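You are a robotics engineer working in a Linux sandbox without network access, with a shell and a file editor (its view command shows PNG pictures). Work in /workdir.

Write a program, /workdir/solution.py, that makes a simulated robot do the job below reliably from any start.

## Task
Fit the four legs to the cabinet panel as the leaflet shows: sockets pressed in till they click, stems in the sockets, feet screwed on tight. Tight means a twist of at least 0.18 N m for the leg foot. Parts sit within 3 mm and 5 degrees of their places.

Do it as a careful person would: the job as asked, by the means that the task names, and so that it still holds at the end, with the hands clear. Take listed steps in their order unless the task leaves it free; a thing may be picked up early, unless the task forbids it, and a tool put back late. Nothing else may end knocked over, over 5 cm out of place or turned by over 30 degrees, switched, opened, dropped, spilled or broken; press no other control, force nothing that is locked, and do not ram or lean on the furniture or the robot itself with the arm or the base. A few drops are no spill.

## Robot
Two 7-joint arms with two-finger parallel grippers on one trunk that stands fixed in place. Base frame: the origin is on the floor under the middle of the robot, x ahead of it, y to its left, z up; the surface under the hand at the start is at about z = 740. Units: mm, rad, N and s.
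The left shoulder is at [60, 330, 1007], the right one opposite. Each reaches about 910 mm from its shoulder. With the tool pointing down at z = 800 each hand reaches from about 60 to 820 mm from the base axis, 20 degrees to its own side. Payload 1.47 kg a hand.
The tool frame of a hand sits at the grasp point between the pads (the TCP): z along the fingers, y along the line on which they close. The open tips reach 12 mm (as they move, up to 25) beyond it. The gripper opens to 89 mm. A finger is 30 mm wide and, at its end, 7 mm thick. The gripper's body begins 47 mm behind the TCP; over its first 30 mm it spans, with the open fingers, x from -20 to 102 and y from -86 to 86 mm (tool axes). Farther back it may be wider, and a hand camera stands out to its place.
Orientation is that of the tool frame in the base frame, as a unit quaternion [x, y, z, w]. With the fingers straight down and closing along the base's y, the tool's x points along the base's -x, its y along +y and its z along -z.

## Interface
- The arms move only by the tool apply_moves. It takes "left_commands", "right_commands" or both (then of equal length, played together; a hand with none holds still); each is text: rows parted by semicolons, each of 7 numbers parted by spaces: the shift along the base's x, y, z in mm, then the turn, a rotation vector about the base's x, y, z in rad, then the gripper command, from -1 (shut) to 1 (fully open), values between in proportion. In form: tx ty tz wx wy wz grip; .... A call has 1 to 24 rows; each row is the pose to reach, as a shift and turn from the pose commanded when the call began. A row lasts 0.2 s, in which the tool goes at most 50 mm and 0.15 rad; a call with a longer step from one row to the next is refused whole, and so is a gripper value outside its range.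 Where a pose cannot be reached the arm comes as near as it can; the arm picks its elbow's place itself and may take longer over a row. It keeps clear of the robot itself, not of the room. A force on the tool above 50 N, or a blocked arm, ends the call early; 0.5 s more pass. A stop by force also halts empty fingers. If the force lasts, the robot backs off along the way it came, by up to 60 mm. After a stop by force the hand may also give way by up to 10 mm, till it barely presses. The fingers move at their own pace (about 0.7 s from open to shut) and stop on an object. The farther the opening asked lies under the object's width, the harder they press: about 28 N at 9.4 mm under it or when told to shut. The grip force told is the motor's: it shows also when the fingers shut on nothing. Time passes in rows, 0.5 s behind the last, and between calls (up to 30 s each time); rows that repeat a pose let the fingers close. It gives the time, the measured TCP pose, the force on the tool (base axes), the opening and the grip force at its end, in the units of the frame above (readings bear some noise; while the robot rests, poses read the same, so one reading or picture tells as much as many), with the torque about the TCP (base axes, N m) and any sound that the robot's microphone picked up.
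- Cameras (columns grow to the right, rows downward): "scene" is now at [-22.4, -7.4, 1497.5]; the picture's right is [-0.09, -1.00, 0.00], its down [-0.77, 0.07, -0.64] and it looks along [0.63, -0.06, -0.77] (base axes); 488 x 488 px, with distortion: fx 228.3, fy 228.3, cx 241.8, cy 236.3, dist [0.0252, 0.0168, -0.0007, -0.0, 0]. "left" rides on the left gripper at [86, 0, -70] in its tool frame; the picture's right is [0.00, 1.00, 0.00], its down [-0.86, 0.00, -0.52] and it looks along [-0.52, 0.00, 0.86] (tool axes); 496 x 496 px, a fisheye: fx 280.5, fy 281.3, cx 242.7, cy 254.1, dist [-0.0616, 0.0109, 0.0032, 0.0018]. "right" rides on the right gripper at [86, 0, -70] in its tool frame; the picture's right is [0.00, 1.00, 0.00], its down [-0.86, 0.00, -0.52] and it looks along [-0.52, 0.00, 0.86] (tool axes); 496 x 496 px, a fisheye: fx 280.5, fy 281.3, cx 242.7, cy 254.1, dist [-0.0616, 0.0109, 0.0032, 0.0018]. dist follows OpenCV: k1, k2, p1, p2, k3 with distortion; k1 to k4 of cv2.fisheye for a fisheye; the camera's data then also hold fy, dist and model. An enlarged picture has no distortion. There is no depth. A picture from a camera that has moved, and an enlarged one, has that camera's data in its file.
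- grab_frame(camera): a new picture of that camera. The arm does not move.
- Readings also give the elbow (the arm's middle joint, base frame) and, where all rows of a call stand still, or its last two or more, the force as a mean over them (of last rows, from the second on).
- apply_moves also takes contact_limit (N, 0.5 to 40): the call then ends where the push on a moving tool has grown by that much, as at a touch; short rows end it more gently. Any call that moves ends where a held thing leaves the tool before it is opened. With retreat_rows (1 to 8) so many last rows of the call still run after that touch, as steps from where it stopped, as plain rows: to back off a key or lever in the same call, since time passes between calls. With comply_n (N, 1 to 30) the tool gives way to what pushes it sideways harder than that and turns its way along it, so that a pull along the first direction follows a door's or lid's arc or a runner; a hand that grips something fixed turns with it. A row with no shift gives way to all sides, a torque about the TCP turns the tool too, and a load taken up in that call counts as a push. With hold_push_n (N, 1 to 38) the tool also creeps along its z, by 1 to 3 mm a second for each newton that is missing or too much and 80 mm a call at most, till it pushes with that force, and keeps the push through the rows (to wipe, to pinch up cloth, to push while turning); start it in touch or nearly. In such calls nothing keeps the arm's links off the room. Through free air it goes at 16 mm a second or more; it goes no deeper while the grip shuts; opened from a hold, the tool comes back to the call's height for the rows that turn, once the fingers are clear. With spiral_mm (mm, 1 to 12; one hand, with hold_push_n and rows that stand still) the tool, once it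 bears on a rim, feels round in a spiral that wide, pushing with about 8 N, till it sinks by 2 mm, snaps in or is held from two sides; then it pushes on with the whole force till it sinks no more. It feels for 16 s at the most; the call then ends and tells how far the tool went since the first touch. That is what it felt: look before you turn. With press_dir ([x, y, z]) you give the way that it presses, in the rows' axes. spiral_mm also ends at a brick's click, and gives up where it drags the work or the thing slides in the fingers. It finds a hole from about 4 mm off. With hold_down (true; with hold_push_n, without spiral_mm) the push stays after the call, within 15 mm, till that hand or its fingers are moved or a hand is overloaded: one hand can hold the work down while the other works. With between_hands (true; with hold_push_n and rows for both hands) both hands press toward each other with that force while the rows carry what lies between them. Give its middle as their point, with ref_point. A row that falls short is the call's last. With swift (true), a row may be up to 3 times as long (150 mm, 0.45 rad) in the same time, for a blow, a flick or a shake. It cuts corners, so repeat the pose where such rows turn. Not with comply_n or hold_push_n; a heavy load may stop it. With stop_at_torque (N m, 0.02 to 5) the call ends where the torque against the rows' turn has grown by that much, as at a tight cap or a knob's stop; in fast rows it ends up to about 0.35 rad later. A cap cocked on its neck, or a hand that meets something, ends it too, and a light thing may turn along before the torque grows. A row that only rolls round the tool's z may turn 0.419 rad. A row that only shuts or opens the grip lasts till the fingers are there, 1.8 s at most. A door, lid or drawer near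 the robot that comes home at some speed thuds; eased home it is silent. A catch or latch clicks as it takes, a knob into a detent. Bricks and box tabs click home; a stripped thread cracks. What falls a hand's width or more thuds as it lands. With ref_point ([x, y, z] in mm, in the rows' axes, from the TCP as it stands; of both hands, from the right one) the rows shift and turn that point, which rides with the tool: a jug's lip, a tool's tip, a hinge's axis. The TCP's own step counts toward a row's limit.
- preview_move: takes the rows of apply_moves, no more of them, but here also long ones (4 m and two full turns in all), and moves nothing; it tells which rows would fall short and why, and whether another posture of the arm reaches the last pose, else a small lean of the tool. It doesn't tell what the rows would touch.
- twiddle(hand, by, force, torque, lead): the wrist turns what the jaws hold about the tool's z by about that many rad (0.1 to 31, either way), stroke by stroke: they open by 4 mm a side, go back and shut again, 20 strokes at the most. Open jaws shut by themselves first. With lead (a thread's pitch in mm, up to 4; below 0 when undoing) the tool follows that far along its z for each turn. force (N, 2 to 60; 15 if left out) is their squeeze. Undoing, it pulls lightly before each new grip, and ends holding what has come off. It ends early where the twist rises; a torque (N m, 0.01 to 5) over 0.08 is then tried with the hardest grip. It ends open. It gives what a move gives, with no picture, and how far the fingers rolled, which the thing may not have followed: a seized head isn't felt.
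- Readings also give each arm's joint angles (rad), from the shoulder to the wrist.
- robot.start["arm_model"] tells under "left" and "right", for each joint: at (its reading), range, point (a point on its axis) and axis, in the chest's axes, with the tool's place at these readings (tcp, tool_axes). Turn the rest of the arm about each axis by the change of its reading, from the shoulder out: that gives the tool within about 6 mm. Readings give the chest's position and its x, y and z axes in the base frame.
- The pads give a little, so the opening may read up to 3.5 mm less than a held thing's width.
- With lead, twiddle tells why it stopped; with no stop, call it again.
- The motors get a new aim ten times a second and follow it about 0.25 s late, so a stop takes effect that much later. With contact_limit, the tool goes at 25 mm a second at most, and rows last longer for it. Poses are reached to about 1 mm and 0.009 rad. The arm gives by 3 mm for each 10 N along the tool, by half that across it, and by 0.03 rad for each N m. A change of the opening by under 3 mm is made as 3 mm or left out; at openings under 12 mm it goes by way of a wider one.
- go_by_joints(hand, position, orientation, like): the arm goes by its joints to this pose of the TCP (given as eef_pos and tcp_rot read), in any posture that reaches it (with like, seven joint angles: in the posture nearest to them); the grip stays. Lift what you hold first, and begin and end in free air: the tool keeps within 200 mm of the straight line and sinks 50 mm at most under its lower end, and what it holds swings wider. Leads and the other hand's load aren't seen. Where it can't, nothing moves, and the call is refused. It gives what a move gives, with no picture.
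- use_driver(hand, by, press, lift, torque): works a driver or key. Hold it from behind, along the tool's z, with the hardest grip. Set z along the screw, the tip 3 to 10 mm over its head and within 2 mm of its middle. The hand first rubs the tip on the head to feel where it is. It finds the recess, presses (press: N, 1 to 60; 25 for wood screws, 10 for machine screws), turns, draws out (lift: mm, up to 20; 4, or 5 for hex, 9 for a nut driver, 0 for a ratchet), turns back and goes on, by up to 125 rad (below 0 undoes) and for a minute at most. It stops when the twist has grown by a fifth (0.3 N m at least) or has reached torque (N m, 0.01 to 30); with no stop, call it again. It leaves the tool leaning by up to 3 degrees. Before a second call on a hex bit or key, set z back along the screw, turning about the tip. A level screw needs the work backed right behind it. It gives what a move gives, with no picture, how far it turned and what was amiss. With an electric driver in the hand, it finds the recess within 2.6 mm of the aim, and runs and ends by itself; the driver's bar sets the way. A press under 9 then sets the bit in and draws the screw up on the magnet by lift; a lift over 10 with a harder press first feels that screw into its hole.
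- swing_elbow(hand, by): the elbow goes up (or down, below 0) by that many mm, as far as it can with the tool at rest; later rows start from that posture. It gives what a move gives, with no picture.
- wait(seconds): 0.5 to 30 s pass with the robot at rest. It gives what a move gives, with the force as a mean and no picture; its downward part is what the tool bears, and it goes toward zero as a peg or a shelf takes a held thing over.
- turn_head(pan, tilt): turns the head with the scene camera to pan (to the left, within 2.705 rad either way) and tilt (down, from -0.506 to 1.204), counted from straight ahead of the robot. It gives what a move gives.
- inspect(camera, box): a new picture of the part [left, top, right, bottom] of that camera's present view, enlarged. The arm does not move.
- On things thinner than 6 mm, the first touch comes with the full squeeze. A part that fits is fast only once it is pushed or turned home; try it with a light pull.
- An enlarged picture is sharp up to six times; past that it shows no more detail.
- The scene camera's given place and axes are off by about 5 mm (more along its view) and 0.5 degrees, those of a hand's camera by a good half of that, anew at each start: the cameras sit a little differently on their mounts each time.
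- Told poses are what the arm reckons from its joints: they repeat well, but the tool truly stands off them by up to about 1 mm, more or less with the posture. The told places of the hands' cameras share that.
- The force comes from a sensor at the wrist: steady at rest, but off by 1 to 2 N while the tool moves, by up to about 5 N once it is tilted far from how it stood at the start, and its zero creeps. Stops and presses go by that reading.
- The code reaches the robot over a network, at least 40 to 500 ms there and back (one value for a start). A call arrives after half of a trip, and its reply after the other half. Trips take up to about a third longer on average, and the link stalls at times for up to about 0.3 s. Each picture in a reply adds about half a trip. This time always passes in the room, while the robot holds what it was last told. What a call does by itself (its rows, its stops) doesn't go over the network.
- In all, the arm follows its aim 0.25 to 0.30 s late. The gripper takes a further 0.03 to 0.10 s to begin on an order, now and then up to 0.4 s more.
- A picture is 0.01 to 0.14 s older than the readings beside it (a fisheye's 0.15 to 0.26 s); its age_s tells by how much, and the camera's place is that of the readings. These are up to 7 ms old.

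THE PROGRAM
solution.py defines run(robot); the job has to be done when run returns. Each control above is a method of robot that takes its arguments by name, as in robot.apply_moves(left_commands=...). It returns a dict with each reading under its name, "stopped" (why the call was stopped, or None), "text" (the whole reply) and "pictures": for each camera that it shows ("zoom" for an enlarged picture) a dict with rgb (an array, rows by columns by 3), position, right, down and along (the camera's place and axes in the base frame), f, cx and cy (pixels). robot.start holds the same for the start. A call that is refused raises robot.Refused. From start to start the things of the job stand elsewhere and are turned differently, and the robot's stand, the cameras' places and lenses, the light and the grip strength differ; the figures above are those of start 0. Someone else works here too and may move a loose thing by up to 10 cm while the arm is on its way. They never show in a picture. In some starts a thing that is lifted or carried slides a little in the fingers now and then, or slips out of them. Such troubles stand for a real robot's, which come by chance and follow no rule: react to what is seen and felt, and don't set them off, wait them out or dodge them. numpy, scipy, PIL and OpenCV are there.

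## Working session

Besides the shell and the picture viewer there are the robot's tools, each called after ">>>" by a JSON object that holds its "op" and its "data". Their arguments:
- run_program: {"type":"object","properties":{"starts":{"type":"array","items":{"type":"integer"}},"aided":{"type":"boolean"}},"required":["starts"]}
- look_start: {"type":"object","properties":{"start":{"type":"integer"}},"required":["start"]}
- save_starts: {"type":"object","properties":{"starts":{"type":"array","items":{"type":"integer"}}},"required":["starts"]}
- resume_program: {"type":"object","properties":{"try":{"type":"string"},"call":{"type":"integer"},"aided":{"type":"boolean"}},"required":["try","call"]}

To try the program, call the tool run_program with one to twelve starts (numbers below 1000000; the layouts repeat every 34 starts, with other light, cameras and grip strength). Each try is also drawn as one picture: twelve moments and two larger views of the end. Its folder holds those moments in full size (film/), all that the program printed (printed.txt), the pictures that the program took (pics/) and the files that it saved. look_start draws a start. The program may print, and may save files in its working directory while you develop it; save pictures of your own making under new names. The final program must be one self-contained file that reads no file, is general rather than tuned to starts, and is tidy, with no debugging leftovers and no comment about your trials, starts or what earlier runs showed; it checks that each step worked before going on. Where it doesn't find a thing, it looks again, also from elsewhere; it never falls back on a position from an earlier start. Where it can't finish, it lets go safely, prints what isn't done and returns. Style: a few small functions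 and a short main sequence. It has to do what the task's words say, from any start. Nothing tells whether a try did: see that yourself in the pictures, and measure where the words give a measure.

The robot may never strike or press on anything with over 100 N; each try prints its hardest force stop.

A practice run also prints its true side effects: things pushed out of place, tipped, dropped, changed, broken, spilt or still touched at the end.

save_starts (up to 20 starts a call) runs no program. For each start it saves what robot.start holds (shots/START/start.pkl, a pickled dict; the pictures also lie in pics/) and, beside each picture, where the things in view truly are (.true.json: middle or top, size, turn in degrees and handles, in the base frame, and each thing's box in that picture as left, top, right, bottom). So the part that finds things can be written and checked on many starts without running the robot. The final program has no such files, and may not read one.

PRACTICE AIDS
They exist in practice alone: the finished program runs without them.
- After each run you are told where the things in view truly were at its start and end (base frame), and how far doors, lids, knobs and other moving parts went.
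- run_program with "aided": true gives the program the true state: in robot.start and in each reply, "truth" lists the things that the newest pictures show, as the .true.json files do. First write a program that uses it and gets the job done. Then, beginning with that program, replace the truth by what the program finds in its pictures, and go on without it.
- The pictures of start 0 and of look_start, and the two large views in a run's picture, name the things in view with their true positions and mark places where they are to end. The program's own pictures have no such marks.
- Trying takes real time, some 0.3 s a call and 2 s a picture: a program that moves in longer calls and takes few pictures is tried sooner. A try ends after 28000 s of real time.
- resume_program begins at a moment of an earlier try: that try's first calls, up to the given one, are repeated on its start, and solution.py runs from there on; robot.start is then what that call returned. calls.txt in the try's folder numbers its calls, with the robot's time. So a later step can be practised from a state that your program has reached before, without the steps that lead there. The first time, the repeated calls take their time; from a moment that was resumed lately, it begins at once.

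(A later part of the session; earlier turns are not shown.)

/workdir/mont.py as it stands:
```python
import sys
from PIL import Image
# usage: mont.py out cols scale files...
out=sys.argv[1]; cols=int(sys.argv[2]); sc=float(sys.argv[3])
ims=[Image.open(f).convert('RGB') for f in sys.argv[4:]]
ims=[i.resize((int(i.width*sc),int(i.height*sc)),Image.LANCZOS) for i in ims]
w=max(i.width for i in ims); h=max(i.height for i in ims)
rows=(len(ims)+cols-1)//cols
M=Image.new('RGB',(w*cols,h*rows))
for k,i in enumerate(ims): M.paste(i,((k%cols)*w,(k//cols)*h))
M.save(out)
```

View /workdir/tmp/a.png

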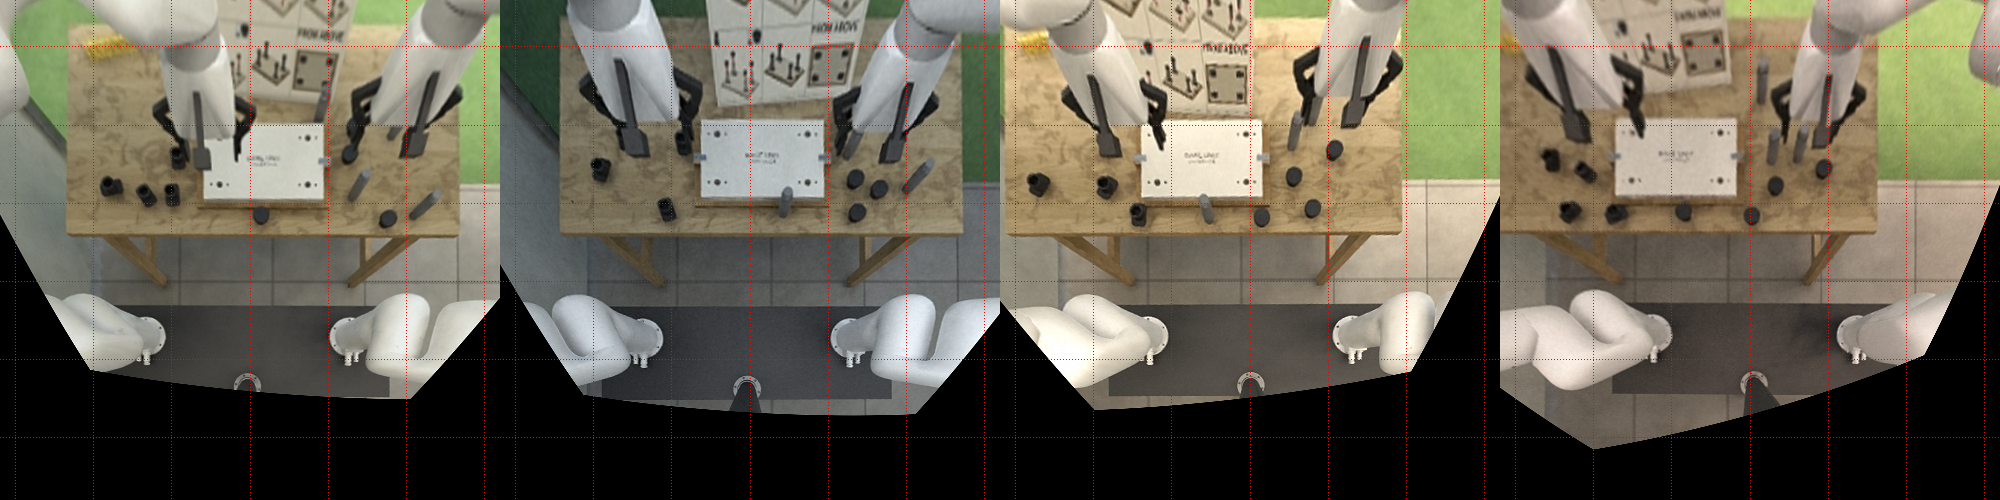

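```bash
cd /workdir; cat > core.py <<'EOF'
import cv2
import numpy as np
from scipy.optimize import least_squares
from scipy.spatial.transform import Rotation

TABLE = 740.0
PANEL = TABLE + 30.0
UP = np.array([0.0, 0.0, 1.0])


def turn(vector):
    return Rotation.from_rotvec(vector).as_matrix()


def about_z(angle):
    return turn(UP * angle)


def wrap(angle, period=2 * np.pi):
    return (angle + period / 2) % period - period / 2


def frame(position, rotation=np.eye(3)):
    pose = np.eye(4)
    pose[:3, :3], pose[:3, 3] = rotation, position
    return pose


def place(pose, points):
    return np.asarray(points, float) @ pose[:3, :3].T + pose[:3, 3]


def tool_axes(yaw, lean=(0.0, 0.0)):
    return turn([lean[0], lean[1], 0.0]) @ about_z(yaw) @ np.diag([-1.0, 1.0, -1.0])


class View:
    """A pinhole picture with the pose of its camera."""

    def __init__(self, image, pose, focus, centre):
        self.image, self.pose, self.focus, self.centre = image, pose, focus, np.array(centre)

    def pixels(self, points):
        local = (np.asarray(points, float) - self.pose[:3, 3]) @ self.pose[:3, :3]
        return self.centre + self.focus * local[..., :2] / np.maximum(local[..., 2:], 1.0)

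    def on_level(self, pixels, z):
        flat = (np.asarray(pixels, float) - self.centre) / self.focus
        ray = flat @ self.pose[:3, :2].T + self.pose[:3, 2]
        return self.pose[:3, 3] + ray * (z - self.pose[2, 3]) / np.minimum(ray[..., 2:], -1e-3)

    def sample(self, pixels, image=None):
        pixels = pixels.astype(np.float32)
        return cv2.remap(self.image if image is None else image, pixels[..., 0], pixels[..., 1], cv2.INTER_LINEAR)

    def grid(self):
        rows, columns = np.indices(self.image.shape[:2])
        return np.dstack([columns, rows])

    def from_above(self, middle, half, step):
        """The same picture as if the camera looked straight down at a rectangle round middle."""
        eye = self.pose[:3, 3]
        size = (2 * np.array(half) / step).astype(int)
        centre = (size - 1) / 2 + (middle[:2] - eye[:2]) / step
        axes = np.array([[0.0, -1, 0], [-1, 0, 0], [0, 0, -1]])
        flat = View(np.zeros(size), frame(eye, axes), (eye[2] - middle[2]) / step, centre[::-1])
        flat.image = self.sample(self.pixels(flat.on_level(flat.grid(), middle[2])))
        return flat


def camera_pose(picture):
    axes = np.array([picture["right"], picture["down"], picture["along"]]).T
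    return frame(picture["position"], Rotation.from_matrix(axes).as_matrix())


def lens_pixels(lens, pose, points):
    """Where points show in a camera's own, distorted picture."""
    local = (np.asarray(points, float) - pose[:3, 3]) @ pose[:3, :3]
    across = np.hypot(local[:, 0], local[:, 1]) + 1e-9
    angle, k = np.arctan2(across, local[:, 2]), lens["dist"]
    if lens["model"] == "fisheye":
        radius = angle * np.polyval([k[3], k[2], k[1], k[0], 1], angle ** 2)
    else:
        radius = np.tan(np.minimum(angle, 1.0))
        radius = radius * np.polyval([k[1], k[0], 1], radius ** 2)
    return [lens["cx"], lens["cy"]] + lens["f"] * local[:, :2] * (radius / across)[:, None]


def box(low, high):
    return np.array([[x, y, z] for x in (low[0], high[0]) for y in (low[1], high[1]) for z in (low[2], high[2])], float)


class Camera:
    def __init__(self, robot, name):
        self.robot, self.name, self.lens = robot, name, robot.start["pictures"][name]
        self.mount_error = np.eye(4)

    def picture(self, told_pose, points):
        """An enlarged picture that holds the points."""
        size = self.lens["rgb"].shape[0]
        pixels = np.clip(lens_pixels(self.lens, told_pose, points), 0, size - 1)
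        middle, half = (pixels.max(0) + pixels.min(0)) / 2, max(np.ptp(pixels, axis=0).max() / 2, size / 12)
        corners = np.clip(np.r_[middle - half, middle + half], 0, size - 1)
        shot = self.robot.inspect(camera=self.name, box=[int(v) for v in corners])["pictures"]["zoom"]
        return View(shot["rgb"].astype(np.float32), camera_pose(shot) @ self.mount_error, shot["f"], [shot["cx"], shot["cy"]])


class Hand:
    def __init__(self, robot, name):
        self.robot, self.name, self.side = robot, name, 1 if name == "left" else -1
        self.reading, self.opening = robot.start, 89.0 if robot.start[name + "_finger_gap"] > 85 else 0.0
        self.shoulder = np.array(robot.start["chest position"]) + robot.start["arm_model"][name]["point"][0] if "arm_model" in robot.start else np.array([60,330*self.side,1007])
        self.camera = Camera(robot, name) if name in robot.start.get("pictures", {}) else None
        self.camera_seat = np.linalg.inv(self.pose) @ camera_pose(self.camera.lens) if self.camera else None

    def read(self, what):
        return np.array(self.reading[f"{self.name}_{what}"])

    @property
    def pose(self):
        return frame(self.read("eef_pos"), Rotation.from_quat(self.read("tcp_rot")).as_matrix())

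    def rest(self, seconds=0.8):
        self.reading = self.robot.wait(seconds=seconds)

    def look(self, points):
        self.rest()
        return self.camera.picture(self.pose @ self.camera_seat, points)

    def roll_of(self, pose):
        """About the angle that the last joint takes at a pose."""
        out = (pose[:3, 3] - self.shoulder) @ pose[:3, :3]
        return self.side * np.arctan2(out[1], out[0])

    def path(self, goal, speed=48.0):
        """Rows that ease from the present pose to goal, rolling the way that the last joint allows."""
        start = self.pose
        shift, change = goal[:3, 3] - start[:3, 3], start[:3, :3].T @ goal[:3, :3]
        roll = np.arctan2(change[1, 0] - change[0, 1], change[0, 0] + change[1, 1])
        swing = Rotation.from_matrix(change @ about_z(-roll)).as_rotvec()
        joint = self.read("joint angles")[6]
        if abs(roll) > 0.5:
            wanted = self.side * (joint - self.roll_of(goal))
            roll = wanted + wrap(roll - wanted)
        count = int(max(np.linalg.norm(shift) / speed, (np.linalg.norm(swing) + abs(roll)) / 0.145)) + 2
        steps = np.minimum(np.minimum(np.arange(1, count + 1), np.arange(count, 0, -1)), 2)
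        return [frame(start[:3, 3] + shift * s, start[:3, :3] @ turn(swing * s) @ about_z(roll * s))
                for s in np.cumsum(steps) / steps.sum()]

    def text(self, poses, base):
        grip = np.clip(self.opening / 44.5 - 1, -1, 1)
        rows = [[*(p[:3, 3] - base[:3, 3]), *Rotation.from_matrix(p[:3, :3] @ base[:3, :3].T).as_rotvec(), grip] for p in poses]
        return {self.name + "_commands": ";".join(" ".join(f"{v:.4f}" for v in row) for row in rows)}

    def play(self, poses, **options):
        base = self.pose
        for first in range(0, len(poses), 20):
            part = poses[first:first + 20]
            self.reading = self.robot.apply_moves(**self.text(part, base), **options)
            base = part[-1]
            if self.reading["stopped"]:
                return False
        return True

    def move(self, goal, speed=48.0, **options):
        return self.play(self.path(goal, speed), **options)

    def grip(self, opening):
        self.opening = opening
        self.play([self.pose])
        return float(self.read("finger_gap"))


CORNERS = np.array([[x, y, 0.0] for x in (75, -75) for y in (140, -140)])
HOLES = np.array([c + [0, y, 0] for c in CORNERS for y in (0, -26, 26)])


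def holes_in(view, middle, half, step):
    """Centres and radii of the round dark spots on the panel's level."""
    flat = view.from_above(middle, half, step)
    grey = cv2.GaussianBlur(flat.image.mean(2), (0, 0), 0.7)
    width = 2 * int(14 / step) + 1
    white = cv2.morphologyEx(grey, cv2.MORPH_CLOSE, np.ones((width, width), np.uint8))
    dark = (grey < 0.74 * white) & (white > 0.75 * np.percentile(white, 95))
    found = []
    for contour in cv2.findContours(dark.astype(np.uint8), cv2.RETR_LIST, cv2.CHAIN_APPROX_NONE)[0]:
        if len(contour) * step > 15:
            points = flat.on_level(contour[:, 0], PANEL)[:, :2]
            x, y, c = np.linalg.lstsq(np.c_[2 * points, np.ones(len(points))], (points ** 2).sum(1), rcond=None)[0]
            radii = np.hypot(*(points - [x, y]).T)
            if radii.std() < 0.1 + 0.45 * step + 0.02 * radii.mean() and 3 < radii.mean() < 12:
                found.append([x, y, radii.mean()])
    return np.array(found).reshape(-1, 3)
EOF
cat > dbg.py <<'EOF'

import pickle
np.set_printoptions(precision=2, suppress=True, linewidth=200)
def show(h, tag=''):
    r = h.reading; n = h.name
    extra = [l for l in r['text'].split('\n') if not l.startswith(('left_', 'right_', 'left j', 'right j', 'chest', 'head', 't:', 'truth'))]
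    R = h.pose[:3, :3] @ np.diag([-1, 1, -1])
    print(tag, n[0], 't', r['t'], r[n + '_eef_pos'], 'ypr', Rotation.from_matrix(R).as_euler('zyx', degrees=True).round(1), 'q7', r[n + '_joint angles'][6], 'F', r[n + '_contact_force'], 'M', r[n + '_moment'], 'gap', r[n + '_finger_gap'], r[n + '_grip_force'], 'stop', r['stopped'], extra)
def pack(v): return dict(image=v.image.astype(np.uint8), pose=v.pose, focus=v.focus, centre=v.centre)
EOF
cat > body.py <<'EOF'

def run(robot):
    L, R = Hand(robot, 'left'), Hand(robot, 'right')
    scene = Camera(robot, 'scene')
    data = dict(scene=[], left=[], right=[], parts=[])
    def park(h):
        h.rest(0.5)
        h.move(frame([200, 620 * h.side, 1030], tool_axes(h.side * 2.2))); show(h, 'park')
    park(L); park(R)
    robot.grab_frame(camera='scene')
    sp = camera_pose(scene.lens)
    ahead = sp[:3, 3] + sp[:3, 2] * 620 / sp[0, 2] * 1.04
    y0 = ahead[1]
    v = scene.picture(sp, box([440, y0 - 260, PANEL], [800, y0 + 260, PANEL])); data['scene'].append(pack(v))
    H = holes_in(v, np.array([620, y0, PANEL]), (200, 280), 0.8)
    big = H[H[:, 2] > 8]
    print('y0', y0, 'big', big.round(1).tolist(), len(H))
    C = np.r_[(big[:, :2].max(0) + big[:, :2].min(0)) / 2, PANEL]
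    print('C', C)
    for a, b in ((-630, -190), (-220, 220), (190, 630)):
        v = scene.picture(sp, box([400, C[1] + a, TABLE], [950, C[1] + b, TABLE + 100])); data['scene'].append(pack(v))
    truth = robot.grab_frame(camera='scene')['truth']
    data['truth'] = truth; data['C'] = C
    for h in (L, R):
        h.rest(0.5)
        own = C + CORNERS[CORNERS[:, 1] * h.side > 0]
        mid = own.mean(0) + [-40, 0, 0]
        az = np.arctan2(*(mid - h.shoulder)[1::-1])
        for rel, z in ((60, 950), (140, 950), (220, 950), (300, 950), (180, 880), (60, 880)):
            h.move(frame([mid[0], mid[1], z], tool_axes(az + h.side * np.radians(rel))))
            v = h.look(C + HOLES[HOLES[:, 1] * h.side > 0] * 1.0 + np.array([[[20, 12, 0]], [[-20, -12, 0]]]).reshape(2, 1, 3)[0] * 0) if False else h.look(np.vstack([box(c - [25, 45, 0], c + [25, 45, 0]) for c in own]))
            show(h, 'cal')
            data[h.name].append(dict(pack(v), tool=h.pose))
        h.move(frame([mid[0], mid[1], 960], h.pose[:3, :3]))
        for t in truth:
            P = np.array(t['centre'])
            if t['name'].startswith('leg') and (P[1] > C[1] + 50) == (h is L):
                out = P - h.shoulder; az = np.arctan2(out[1], out[0]); far = np.hypot(*out[:2])
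                z = 905 if 'stem' in t['name'] else 880
                if far < 690: goal = frame([P[0], P[1], z], tool_axes(az + h.side * np.radians(70 if P[0] < 560 else 130)))
                else:
                    lean = min(0.75, (far - 660) / 230)
                    goal = frame([P[0], P[1], z], tool_axes(az + np.pi, lean * np.array([np.sin(az), -np.cos(az)])))
                if P[0] > 800 and abs(P[1] - C[1]) < 290: continue
                h.move(goal)
                r = 60 if 'stem' not in t['name'] else 45
                v = h.look(box(np.r_[P[:2] - r, TABLE], np.r_[P[:2] + r, 2 * P[2] - TABLE])); show(h, t['name'])
                data['parts'].append(dict(pack(v), tool=h.pose, hand=h.name, thing=t))
        h.move(frame([500, h.side * 330, 1000], tool_axes(h.side * 2.0)))
        park(h)
    pickle.dump(data, open('data.pkl', 'wb'))
EOF
cat core.py dbg.py body.py > solution.py
```

```text
(no output)
```

>>> {"op": "run_program", "data": {"starts": [0], "aided": true}}

```text
start 0: the program ran to its end; ended at 133 s after 92 calls; force stops 0; side effects: none; picture: runs/007_start0/film.png
truly, at the start (base frame, mm): leg stem middle [723.0, -472.0, 790.0], turned -67.0 degrees; leg stem middle [459.0, -544.0, 790.0], turned -87.0 degrees; leg stem middle [767.0, -230.0, 790.0], turned -145.0 degrees; leg stem middle [520.0, -342.0, 790.0], turned 154.0 degrees; leg socket middle [519.0, 245.0, 757.0], turned 4.0 degrees; leg foot middle [447.0, -42.0, 755.0], turned -111.0 degrees; leg socket middle [542.0, 443.0, 757.0], turned 104.0 degrees; leg foot middle [437.0, -449.0, 755.0], turned -90.0 degrees; leg socket middle [639.0, 227.0, 757.0], turned 3.0 degrees; leg foot middle [646.0, -327.0, 755.0], turned 157.0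 degrees; leg socket middle [516.0, 329.0, 757.0], turned 35.0 degrees; leg foot middle [736.0, -343.0, 755.0], turned 78.0 degrees
truly, at the end (base frame, mm): leg stem middle [723.0, -472.0, 790.0], turned -67.0 degrees; leg stem middle [459.0, -544.0, 790.0], turned -87.0 degrees; leg stem middle [767.0, -230.0, 790.0], turned -145.0 degrees; leg stem middle [520.0, -342.0, 790.0], turned 154.0 degrees; leg socket middle [519.0, 245.0, 757.0], turned 4.0 degrees; leg foot middle [447.0, -42.0, 755.0], turned -111.0 degrees; leg socket middle [542.0, 443.0, 757.0], turned 104.0 degrees; leg foot middle [437.0, -449.0, 755.0], turned -90.0 degrees; leg socket middle [639.0, 227.0, 757.0], turned 3.0 degrees; leg foot middle [646.0, -327.0, 755.0], turned 157.0 degrees; leg socket middle [516.0, 329.0, 757.0], turned 35.0 degrees; leg foot middle [736.0, -343.0, 755.0], turned 78.0 degrees
g socket l t 52.1 [639.3, 227.2, 880.3] ypr [119.9   0.2   0.1] q7 -0.96 F [0.0, 0.3, -0.1] M [-0.05, 0.0, 0.0] gap 88.9 0.0 stop None []
leg socket l t 56.0 [515.7, 329.1, 879.8] ypr [69.9 -0.2 -0.1] q7 -1.937 F [0.1, 0.3, 0.0] M [-0.04, 0.01, 0.0] gap 88.9 0.0 stop None []
park l t 62.1 [200.1, 619.9, 1030.1] ypr [126.4   0.2  -0.3] q7 -1.6 F [0.2, 0.0, 0.0] M [0.01, 0.02, 0.0] gap 88.9 0.0 stop None []
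cal r t 68.1 [562.4, -187.4, 949.8] ypr [-44.2   0.   -0.1] q7 -2.353 F [0.2, 0.1, 0.0] M [-0.03, 0.02, -0.01] gap 88.9 0.1 stop None []
cal r t 72.4 [563.2, -186.6, 949.8] ypr [-123.8   -0.1   -0.2] q7 -1.115 F [0.1, -0.1, 0.1] M [0.01, 0.01, 0.0] gap 88.9 0.1 stop None []
cal r t 76.7 [562.8, -187.1, 950.1] ypr [155.9  -0.3  -0.1] q7 0.133 F [0.3, -0.1, -0.1] M [0.02, 0.05, -0.01] gap 88.9 0.0 stop None []
cal r t 81.0 [563.1, -187.1, 950.2] ypr [75.7 -0.2  0.1] q7 1.431 F [0.2, -0.1, 0.2] M [0.0, 0.03, 0.0] gap 88.9 0.2 stop None []
cal r t 86.3 [562.6, -186.8, 879.9] ypr [-164.1    0.1   -0.1] q7 -0.564 F [0.1, 0.0, 0.3] M [0.0, 0.0, 0.0] gap 88.9 0.0 stop None []
cal r t 91.6 [562.7, -187.2, 879.9] ypr [-44.3   0.2  -0.2] q7 -2.433 F [0.3, 0.1, 0.2] M [-0.03, 0.04, 0.01] gap 88.9 0.0 stop None []
leg stem r t 97.5 [722.9, -470.8, 904.5] ypr [-141.9   -0.2   -0.3] q7 -1.199 F [0.3, 0.1, 0.1] M [-0.02, 0.03, 0.0] gap 88.9 0.1 stop None []
leg stem r t 101.0 [458.8, -544.4, 905.4] ypr [-98.3   0.2   0.3] q7 -2.309 F [0.4, -0.1, 0.3] M [0.02, 0.07, 0.01] gap 88.9 0.1 stop None []
leg stem r t 105.7 [766.9, -230.0, 904.4] ypr [-171.8  -13.3    1.8] q7 -0.436 F [0.6, 0.0, -0.1] M [0.01, 0.09, 0.0] gap 88.9 0.0 stop None []
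leg stem r t 110.8 [520.2, -342.3, 905.6] ypr [-71.6  -0.1  -0.3] q7 -2.281 F [0.2, 0.0, 0.2] M [0.0, 0.01, 0.0] gap 88.9 0.1 stop None []
leg foot r t 114.7 [446.7, -41.7, 879.9] ypr [-33.1   0.2   0.3] q7 -2.318 F [0.2, -0.1, 0.2] M [0.01, 0.03, 0.0] gap 88.9 0.1 stop None []
leg foot r t 118.9 [437.5, -449.0, 879.9] ypr [-87.2   0.2  -0.1] q7 -2.215 F [0.3, -0.3, 0.0] M [0.02, 0.05, 0.0] gap 88.9 0.0 stop None []
leg foot r t 122.6 [645.5, -327.3, 879.8] ypr [-129.9    0.2   -0.2] q7 -1.272 F [0.0, -0.2, 0.2] M [0.01, -0.01, 0.0] gap 88.9 0.1 stop None []
leg foot r t 125.3 [736.3, -342.8, 880.5] ypr [-131.    -0.3   -0. ] q7 -1.173 F [0.3, -0.2, 0.1] M [0.02, 0.03, 0.0] gap 88.9 0.1 stop None []
park r t 132.7 [200.0, -619.6, 1029.0] ypr [-126.    -0.    -0.3] q7 -2.29 F [0.3, -0.2, 0.3] M [0.02, 0.03, 0.0] gap 88.9 0.0 stop None []
```

```bash
cd /workdir; head -14 runs/007_start0/printed.txt | cut -c1-220; python3 mont.py tmp/a.png 7 0.55 $(ls runs/007_start0/pics/*.png | grep -v 000_)
```

```text
park l t 5.1 [199.6, 620.0, 1030.1] ypr [126.1  -0.1  -0.1] q7 -1.632 F [0.0, 0.2, 0.1] M [-0.03, -0.01, -0.01] gap 88.9 0.0 stop None []
park r t 10.2 [199.8, -620.6, 1030.7] ypr [-126.4   -0.1    0.2] q7 -1.323 F [0.1, -0.4, -0.5] M [0.05, 0.01, 0.0] gap 88.9 0.0 stop None []
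y0 -66.86941369308721 big [[529.7, -184.2, 9.6], [530.5, 90.0, 9.6], [674.9, -184.2, 9.6], [675.8, 89.3, 9.6]] 13
C [602.75 -47.11 770.  ]
cal l t 17.2 [563.2, 93.1, 950.4] ypr [34.8  0.1  0.1] q7 -2.119 F [-0.1, 0.3, 0.1] M [-0.04, -0.02, 0.0] gap 88.9 0.1 stop None []
cal l t 21.5 [563.4, 92.8, 950.1] ypr [114.9   0.1   0.1] q7 -0.75 F [0.1, 0.3, 0.0] M [-0.05, 0.01, 0.0] gap 88.9 0.1 stop None []
cal l t 25.8 [562.6, 92.9, 950.1] ypr [-165.5   -0.1    0.1] q7 0.593 F [0.1, 0.1, 0.0] M [-0.01, 0.01, 0.0] gap 88.9 0.1 stop None []
cal l t 30.3 [562.5, 93.0, 949.9] ypr [-85.1   0.   -0. ] q7 1.937 F [-0.2, 0.2, -0.1] M [-0.03, -0.03, 0.0] gap 88.9 0.0 stop None []
cal l t 35.6 [562.6, 93.3, 880.1] ypr [154.8   0.1   0.1] q7 -0.082 F [0.0, 0.2, 0.2] M [-0.02, -0.01, 0.0] gap 88.9 0.1 stop None []
cal l t 40.9 [563.2, 92.5, 880.2] ypr [34.7  0.  -0. ] q7 -2.086 F [0.0, 0.1, 0.1] M [-0.01, -0.01, 0.0] gap 88.9 0.1 stop None []
leg socket l t 45.3 [519.0, 244.7, 880.4] ypr [59.6  0.1  0.1] q7 -1.925 F [-0.2, 0.0, 0.1] M [-0.01, -0.04, 0.0] gap 88.9 0.0 stop None []
leg socket l t 48.7 [541.9, 442.8, 879.9] ypr [83.   0.2 -0.2] q7 -1.988 F [0.1, 0.2, 0.0] M [-0.02, 0.01, 0.0] gap 88.9 0.0 stop None []
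leg socket l t 52.1 [639.3, 227.2, 880.3] ypr [119.9   0.2   0.1] q7 -0.96 F [0.0, 0.3, -0.1] M [-0.05, 0.0, 0.0] gap 88.9 0.0 stop None []
leg socket l t 56.0 [515.7, 329.1, 879.8] ypr [69.9 -0.2 -0.1] q7 -1.937 F [0.1, 0.3, 0.0] M [-0.04, 0.01, 0.0] gap 88.9 0.0 stop None []
```

View /workdir/tmp/a.png

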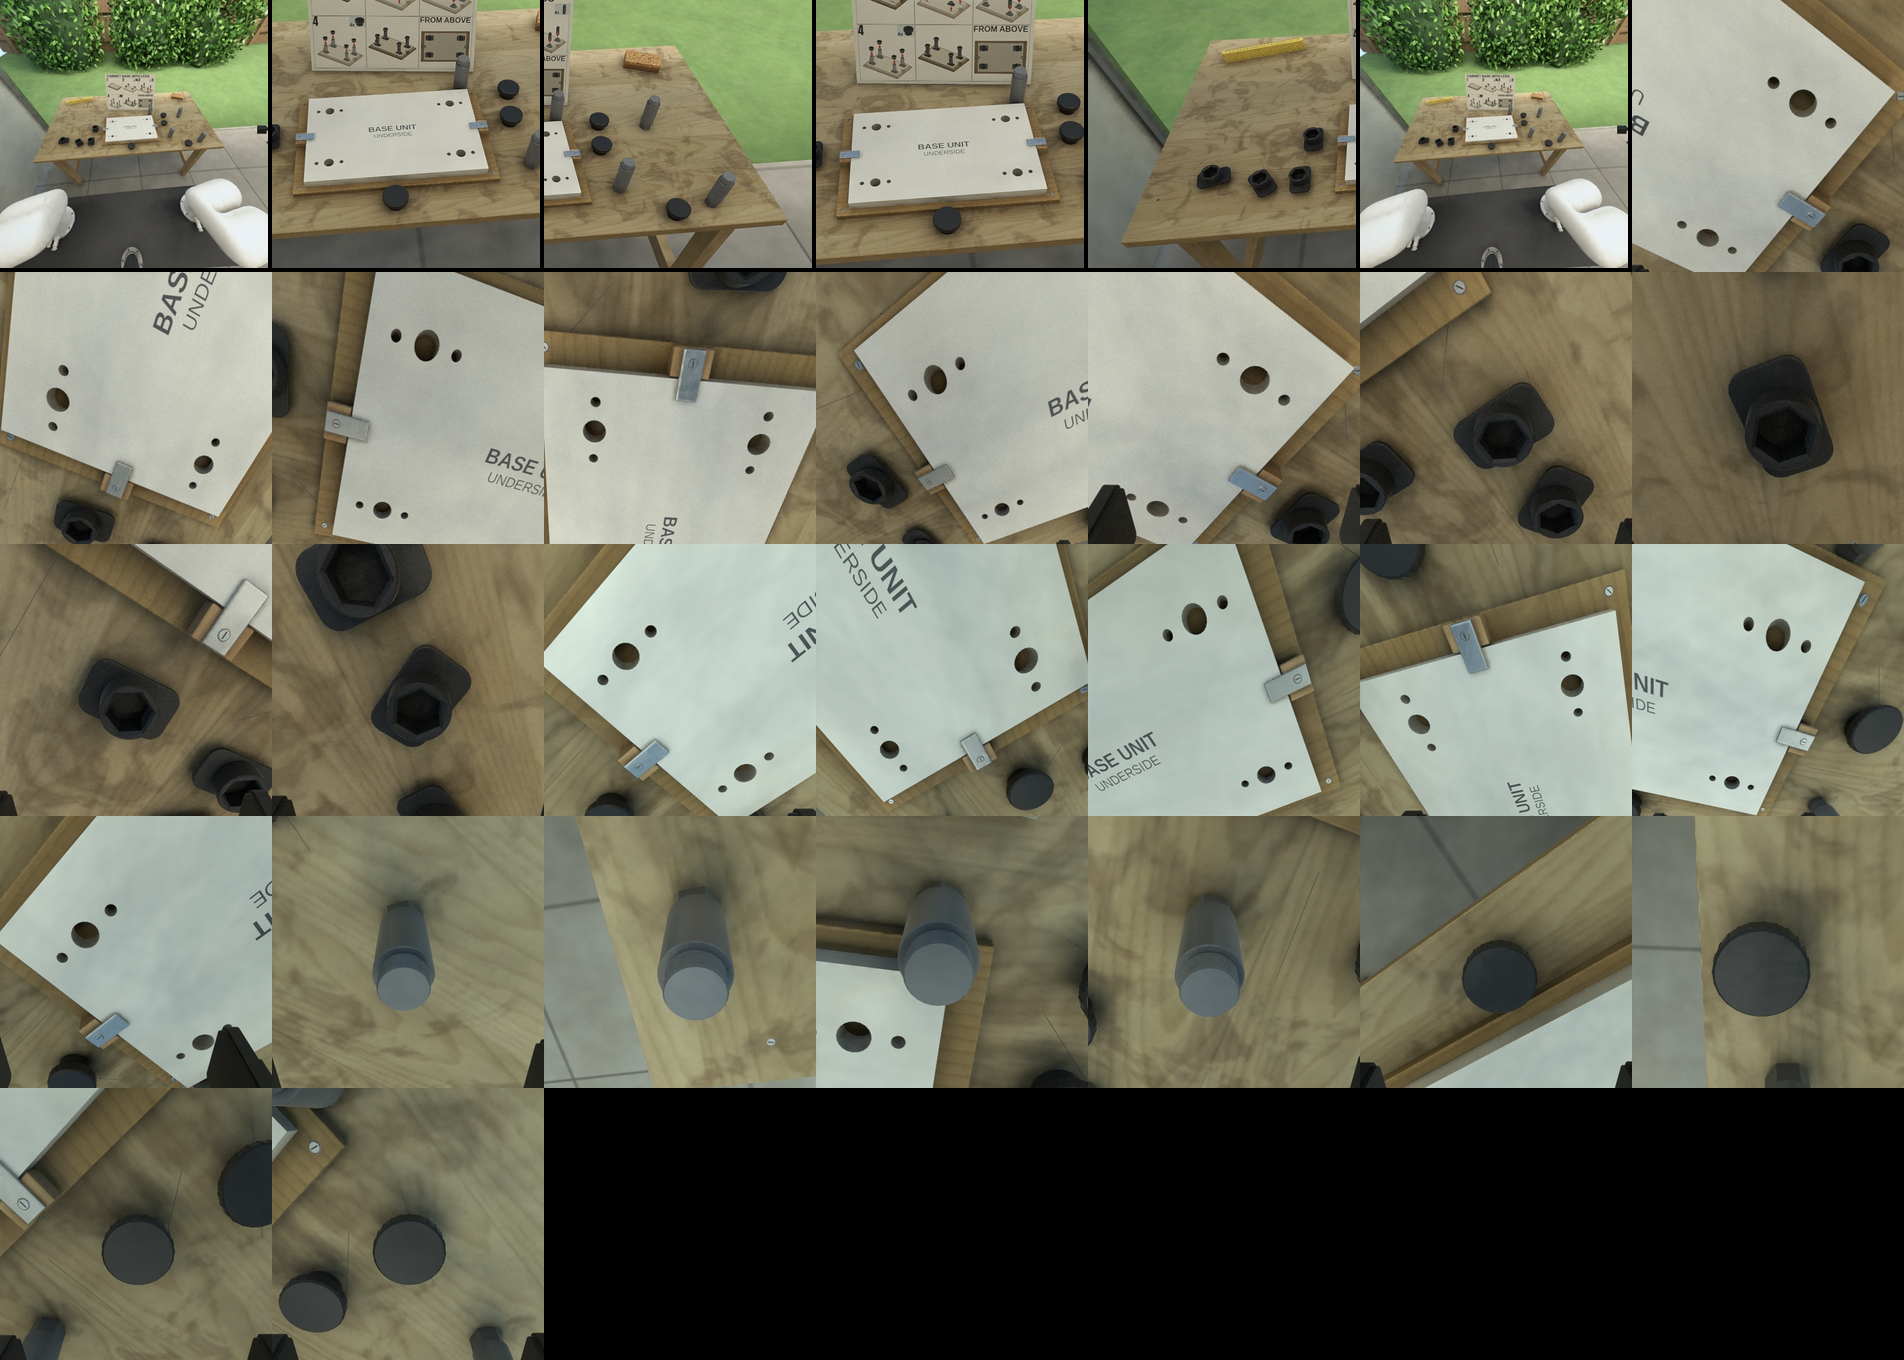

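>>> {"op": "run_program", "data": {"starts": [2,4,5,7,9,10,11,15,16,19], "aided": true}}

```text
start 2: the program ran to its end; ended at 143 s after 92 calls; force stops 0; side effects: none; picture: runs/008_start2/film.png
truly, at the start (base frame, mm): leg stem middle [461.0, -117.0, 790.0], turned 106.0 degrees; leg stem middle [540.0, -517.0, 790.0], turned -159.0 degrees; leg stem middle [648.0, -325.0, 790.0], turned -16.0 degrees; leg stem middle [745.0, -307.0, 790.0], turned -67.0 degrees; leg socket middle [466.0, 252.0, 757.0], turned 19.0 degrees; leg foot middle [451.0, -346.0, 755.0], turned -180.0 degrees; leg socket middle [592.0, 457.0, 757.0], turned 164.0 degrees; leg foot middle [525.0, -416.0, 755.0], turned -85.0 degrees; leg socket middle [677.0, 200.0, 757.0], turned 14.0 degrees; leg foot middle [558.0, -342.0, 755.0], turned -88.0 degrees; leg socket middle [691.0, 382.0, 757.0], turned -172.0 degrees; leg foot middle [681.0, -475.0, 755.0], turned 175.0 degrees
truly, at the end (base frame, mm): leg stem middle [461.0, -117.0, 790.0], turned 106.0 degrees; leg stem middle [540.0, -517.0, 790.0], turned -159.0 degrees; leg stem middle [648.0, -325.0, 790.0], turned -16.0 degrees; leg stem middle [745.0, -307.0, 790.0], turned -67.0 degrees; leg socket middle [466.0, 252.0, 757.0], turned 19.0 degrees; leg foot middle [451.0, -346.0, 755.0], turned -180.0 degrees; leg socket middle [592.0, 457.0, 757.0], turned 164.0 degrees; leg foot middle [525.0, -416.0, 755.0], turned -85.0 degrees; leg socket middle [677.0, 200.0, 757.0], turned 14.0 degrees; leg foot middle [558.0, -342.0, 755.0], turned -88.0 degrees; leg socket middle [691.0, 382.0, 757.0], turned -172.0 degrees; leg foot middle [681.0, -475.0, 755.0], turned 175.0 degrees
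1, 879.5] ypr [118.2   0.1   0.2] q7 -1.1 F [-0.1, 0.0, 0.2] M [0.0, -0.02, -0.01] gap 88.9 0.0 stop None []
leg socket l t 61.3 [691.0, 382.5, 880.4] ypr [134.4   0.2  -0.1] q7 -1.141 F [-0.1, -0.2, 0.0] M [0.03, -0.03, 0.0] gap 88.9 0.0 stop None []
park l t 68.3 [201.1, 618.7, 1029.7] ypr [125.9   0.3   0.2] q7 -1.349 F [-0.1, 0.3, 0.2] M [-0.04, -0.02, 0.0] gap 88.9 0.0 stop None []
cal r t 75.3 [568.5, -182.9, 950.1] ypr [-43.8   0.3  -0. ] q7 -2.337 F [-0.1, 0.2, 0.1] M [-0.03, -0.02, 0.0] gap 88.9 0.1 stop None []
cal r t 80.8 [568.6, -181.2, 949.9] ypr [-123.9    0.1    0.1] q7 -1.084 F [0.0, 0.1, 0.4] M [-0.02, -0.01, 0.01] gap 88.9 0.0 stop None []
cal r t 85.5 [567.8, -183.0, 950.3] ypr [156.2   0.1  -0.1] q7 0.162 F [0.1, 0.1, 0.1] M [-0.02, 0.02, 0.0] gap 88.9 0.0 stop None []
cal r t 90.1 [568.3, -181.9, 949.7] ypr [76.2 -0.1 -0.1] q7 1.452 F [-0.1, 0.1, 0.1] M [-0.02, -0.01, 0.0] gap 88.9 0.0 stop None []
cal r t 95.9 [569.0, -182.7, 880.2] ypr [-163.7    0.3   -0. ] q7 -0.532 F [-0.3, 0.2, 0.3] M [-0.04, -0.05, 0.0] gap 88.9 0.0 stop None []
cal r t 101.5 [568.4, -182.1, 879.8] ypr [-43.7   0.1  -0.1] q7 -2.41 F [-0.3, 0.2, 0.2] M [-0.04, -0.05, 0.0] gap 88.9 0.1 stop None []
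leg stem r t 106.2 [461.3, -116.5, 904.1] ypr [-42.1   0.1   0. ] q7 -1.965 F [-0.1, 0.2, 0.4] M [-0.03, -0.01, 0.0] gap 88.9 0.0 stop None []
leg stem r t 110.7 [539.2, -517.1, 904.7] ypr [-91.3   0.2   0. ] q7 -2.257 F [-0.1, 0.0, 0.2] M [0.0, -0.02, 0.01] gap 88.9 0.1 stop None []
leg stem r t 115.1 [648.5, -325.9, 905.9] ypr [-129.4    0.    -0.3] q7 -1.279 F [-0.2, -0.2, -0.2] M [0.03, -0.05, 0.0] gap 88.9 0.0 stop None []
leg stem r t 119.2 [745.5, -306.3, 904.7] ypr [-128.4   -0.4   -0.1] q7 -1.147 F [0.0, 0.2, 0.1] M [-0.04, 0.0, 0.0] gap 88.9 0.0 stop None []
leg foot r t 124.1 [450.8, -346.0, 879.8] ypr [-72.3   0.   -0. ] q7 -2.229 F [-0.1, 0.0, 0.4] M [0.01, -0.02, 0.01] gap 88.9 0.0 stop None []
leg foot r t 128.2 [525.2, -415.1, 879.8] ypr [-80.3   0.3  -0. ] q7 -1.653 F [0.0, 0.1, 0.4] M [-0.02, -0.01, 0.0] gap 88.9 0.1 stop None []
leg foot r t 131.2 [557.5, -341.8, 880.0] ypr [-71.3   0.    0.2] q7 -1.588 F [0.0, 0.0, 0.3] M [0.0, -0.01, 0.0] gap 88.9 0.0 stop None []
leg foot r t 135.8 [680.9, -475.4, 880.0] ypr [-143.1    0.3   -0.1] q7 -0.614 F [-0.2, 0.1, 0.4] M [-0.02, -0.03, 0.01] gap 88.9 0.0 stop None []
park r t 142.9 [199.0, -619.8, 1030.0] ypr [-126.     0.3   -0. ] q7 -2.302 F [0.1, 0.1, -0.4] M [-0.02, 0.01, 0.0] gap 88.9 0.1 stop None []

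start 4: the program ran to its end; ended at 136 s after 89 calls; force stops 0; side effects: none; picture: runs/008_start4/film.png
truly, at the start (base frame, mm): leg stem middle [450.0, 22.0, 790.0], turned 128.0 degrees; leg stem middle [621.0, -459.0, 790.0], turned 152.0 degrees; leg stem middle [740.0, -246.0, 790.0], turned -12.0 degrees; leg stem middle [612.0, -330.0, 790.0], turned -20.0 degrees; leg socket middle [671.0, 363.0, 757.0], turned 49.0 degrees; leg foot middle [609.0, -255.0, 755.0], turned 92.0 degrees; leg socket middle [461.0, 357.0, 757.0], turned 107.0 degrees; leg foot middle [465.0, -251.0, 755.0], turned -9.0 degrees; leg socket middle [568.0, 372.0, 757.0], turned 41.0 degrees; leg foot middle [810.0, -239.0, 755.0], turned -22.0 degrees; leg socket middle [626.0, 542.0, 757.0], turned 97.0 degrees; leg foot middle [792.0, -401.0, 755.0], turned 135.0 degrees
truly, at the end (base frame, mm): leg stem middle [450.0, 22.0, 790.0], turned 128.0 degrees; leg stem middle [621.0, -459.0, 790.0], turned 152.0 degrees; leg stem middle [740.0, -246.0, 790.0], turned -12.0 degrees; leg stem middle [612.0, -330.0, 790.0], turned -20.0 degrees; leg socket middle [671.0, 363.0, 757.0], turned 49.0 degrees; leg foot middle [609.0, -255.0, 755.0], turned 92.0 degrees; leg socket middle [461.0, 357.0, 757.0], turned 107.0 degrees; leg foot middle [465.0, -251.0, 755.0], turned -9.0 degrees; leg socket middle [568.0, 372.0, 757.0], turned 41.0 degrees; leg foot middle [810.0, -239.0, 755.0], turned -22.0 degrees; leg socket middle [626.0, 542.0, 757.0], turned 97.0 degrees; leg foot middle [792.0, -401.0, 755.0], turned 135.0 degrees
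7] ypr [73.9 -0.   0.3] q7 -1.883 F [0.1, 0.1, 0.1] M [0.0, 0.01, 0.01] gap 88.9 0.1 stop None []
leg socket l t 56.1 [567.7, 371.9, 879.2] ypr [134.8   0.1   0. ] q7 -0.932 F [0.0, 0.2, 0.0] M [-0.03, 0.0, 0.0] gap 88.9 0.0 stop None []
leg socket l t 59.3 [626.2, 542.1, 880.4] ypr [150.3   0.   -0.1] q7 -1.025 F [0.1, 0.2, 0.1] M [-0.02, 0.02, 0.0] gap 88.9 0.0 stop None []
park l t 65.9 [200.9, 619.8, 1029.9] ypr [125.6   0.1   0.1] q7 -1.59 F [0.0, 0.0, 0.0] M [0.02, -0.01, 0.01] gap 88.9 0.0 stop None []
cal r t 72.8 [580.9, -90.1, 950.7] ypr [-35.4  -0.1  -0. ] q7 -2.342 F [0.0, 0.4, -0.1] M [-0.06, 0.0, 0.0] gap 88.9 0.1 stop None []
cal r t 77.2 [580.9, -89.0, 949.7] ypr [-115.3   -0.1   -0.1] q7 -1.051 F [-0.2, 0.1, 0.1] M [-0.02, -0.03, 0.0] gap 88.9 0.1 stop None []
cal r t 82.3 [580.6, -88.0, 949.2] ypr [164.9  -0.2  -0. ] q7 0.223 F [-0.4, 0.3, -0.1] M [-0.04, -0.06, -0.01] gap 88.9 0.2 stop None []
cal r t 86.7 [580.5, -89.2, 950.8] ypr [85.1 -0.4 -0.1] q7 1.536 F [-0.5, 0.1, 0.0] M [-0.01, -0.08, 0.0] gap 88.9 0.0 stop None []
cal r t 92.1 [580.6, -89.2, 879.8] ypr [-155.4    0.    -0.5] q7 -0.459 F [-0.5, 0.4, 0.4] M [-0.07, -0.08, 0.0] gap 88.9 0.0 stop None []
cal r t 97.5 [580.8, -89.5, 879.6] ypr [-35.3   0.2  -0.3] q7 -2.388 F [-0.5, 0.3, 0.3] M [-0.04, -0.09, -0.02] gap 88.9 0.1 stop None []
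leg stem r t 102.0 [450.3, 22.7, 904.4] ypr [-28.1   0.2  -0.2] q7 -2.126 F [-0.3, 0.3, 0.1] M [-0.05, -0.05, 0.0] gap 88.9 0.1 stop None []
leg stem r t 107.1 [620.9, -459.2, 905.2] ypr [-142.7   -0.4    0. ] q7 -1.292 F [-0.4, 0.3, -0.1] M [-0.04, -0.06, 0.0] gap 88.9 0.0 stop None []
leg stem r t 110.7 [740.4, -246.5, 905.0] ypr [-123.     0.1   -0.2] q7 -1.122 F [-0.5, 0.2, 0.1] M [-0.03, -0.08, -0.01] gap 88.9 0.1 stop None []
leg stem r t 114.6 [612.6, -329.5, 904.8] ypr [-129.8   -0.1    0.3] q7 -1.267 F [-0.7, 0.1, -0.1] M [-0.02, -0.1, -0.01] gap 88.9 0.1 stop None []
leg foot r t 118.2 [608.5, -255.1, 880.4] ypr [-122.1   -0.1   -0.5] q7 -1.267 F [-0.7, -0.1, 0.0] M [0.01, -0.11, -0.01] gap 88.9 0.0 stop None []
leg foot r t 122.2 [464.4, -251.2, 880.8] ypr [-59.3   0.5   0.1] q7 -1.737 F [-0.4, 0.3, 0.1] M [-0.04, -0.06, -0.01] gap 88.9 0.1 stop None []
leg foot r t 128.3 [792.7, -401.0, 879.6] ypr [174.1 -18.3  -2. ] q7 -0.426 F [-0.2, 0.2, -0.2] M [-0.02, -0.03, -0.01] gap 88.9 0.1 stop None []
park r t 136.0 [200.7, -619.9, 1029.0] ypr [-125.6    0.2    0.2] q7 -2.304 F [-0.4, 0.0, 0.0] M [0.01, -0.06, 0.0] gap 88.9 0.0 stop None []

start 5: the program ran to its end; ended at 130 s after 92 calls; force stops 0; side effects: none; picture: runs/008_start5/film.png
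truly, at the start (base frame, mm): leg stem middle [440.0, 132.0, 790.0], turned -156.0 degrees; leg stem middle [676.0, -139.0, 790.0], turned -65.0 degrees; leg stem middle [756.0, -203.0, 790.0], turned -2.0 degrees; leg stem middle [782.0, -329.0, 790.0], turned -119.0 degrees; leg socket middle [537.0, 458.0, 757.0], turned -33.0 degrees; leg foot middle [461.0, -200.0, 755.0], turned -99.0 degrees; leg socket middle [449.0, 356.0, 758.0], turned -4.0 degrees; leg foot middle [648.0, -270.0, 755.0], turned -121.0 degrees; leg socket middle [672.0, 459.0, 757.0], turned -1.0 degrees; leg foot middle [564.0, -141.0, 755.0], turned 168.0 degrees; leg socket middle [546.0, 676.0, 757.0], turned 151.0 degrees; leg foot middle [432.0, -38.0, 755.0], turned 168.0 degrees
truly, at the end (base frame, mm): leg stem middle [440.0, 132.0, 790.0], turned -156.0 degrees; leg stem middle [676.0, -139.0, 790.0], turned -65.0 degrees; leg stem middle [756.0, -203.0, 790.0], turned -2.0 degrees; leg stem middle [782.0, -329.0, 790.0], turned -119.0 degrees; leg socket middle [537.0, 458.0, 757.0], turned -33.0 degrees; leg foot middle [461.0, -200.0, 755.0], turned -99.0 degrees; leg socket middle [449.0, 356.0, 758.0], turned -4.0 degrees; leg foot middle [648.0, -270.0, 755.0], turned -121.0 degrees; leg socket middle [672.0, 459.0, 757.0], turned -1.0 degrees; leg foot middle [564.0, -141.0, 755.0], turned 168.0 degrees; leg socket middle [546.0, 676.0, 757.0], turned 151.0 degrees; leg foot middle [432.0, -38.0, 755.0], turned 168.0 degrees
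 458.5, 879.5] ypr [141.4   0.   -0. ] q7 -1.014 F [0.0, 0.0, -0.2] M [0.0, -0.02, 0.01] gap 88.9 0.1 stop None []
leg socket l t 54.9 [546.3, 676.1, 879.8] ypr [105.7  -0.1   0.1] q7 -2.039 F [0.0, 0.0, -0.1] M [0.0, 0.0, 0.0] gap 88.9 0.1 stop None []
park l t 61.2 [199.6, 619.8, 1029.8] ypr [125.7   0.2  -0.3] q7 -1.681 F [0.3, 0.0, -0.2] M [0.0, 0.03, -0.01] gap 88.9 0.0 stop None []
cal r t 67.6 [570.0, 12.8, 950.1] ypr [-26.3   0.1  -0.1] q7 -2.304 F [0.0, -0.3, 0.1] M [0.04, 0.01, 0.0] gap 88.9 0.0 stop None []
cal r t 71.8 [569.6, 13.2, 949.9] ypr [-105.7    0.2    0. ] q7 -1.007 F [-0.1, 0.0, 0.0] M [-0.01, -0.01, -0.01] gap 88.9 0.2 stop None []
cal r t 76.0 [569.3, 13.0, 949.8] ypr [173.8  -0.    0.1] q7 0.307 F [-0.1, 0.2, 0.1] M [-0.03, -0.01, 0.0] gap 88.9 0.0 stop None []
cal r t 80.3 [569.6, 12.7, 950.1] ypr [94.1  0.   0.3] q7 1.627 F [-0.1, 0.0, 0.0] M [0.0, -0.02, -0.01] gap 88.9 0.1 stop None []
cal r t 85.5 [569.3, 13.2, 880.5] ypr [-146.4   -0.3   -0. ] q7 -0.389 F [-0.1, -0.1, 0.1] M [0.0, -0.01, 0.0] gap 88.9 0.1 stop None []
cal r t 90.7 [569.2, 13.8, 879.9] ypr [-26.   -0.    0.1] q7 -2.335 F [-0.1, 0.2, -0.4] M [-0.03, -0.01, 0.0] gap 88.9 0.1 stop None []
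leg stem r t 95.0 [440.3, 131.6, 904.7] ypr [-19.3   0.1  -0.1] q7 -2.131 F [0.2, 0.0, -0.1] M [-0.01, 0.02, 0.01] gap 88.9 0.1 stop None []
leg stem r t 99.7 [675.9, -138.3, 905.3] ypr [-112.8   -0.1   -0.1] q7 -1.182 F [-0.3, -0.1, 0.0] M [0.0, -0.05, -0.01] gap 88.9 0.0 stop None []
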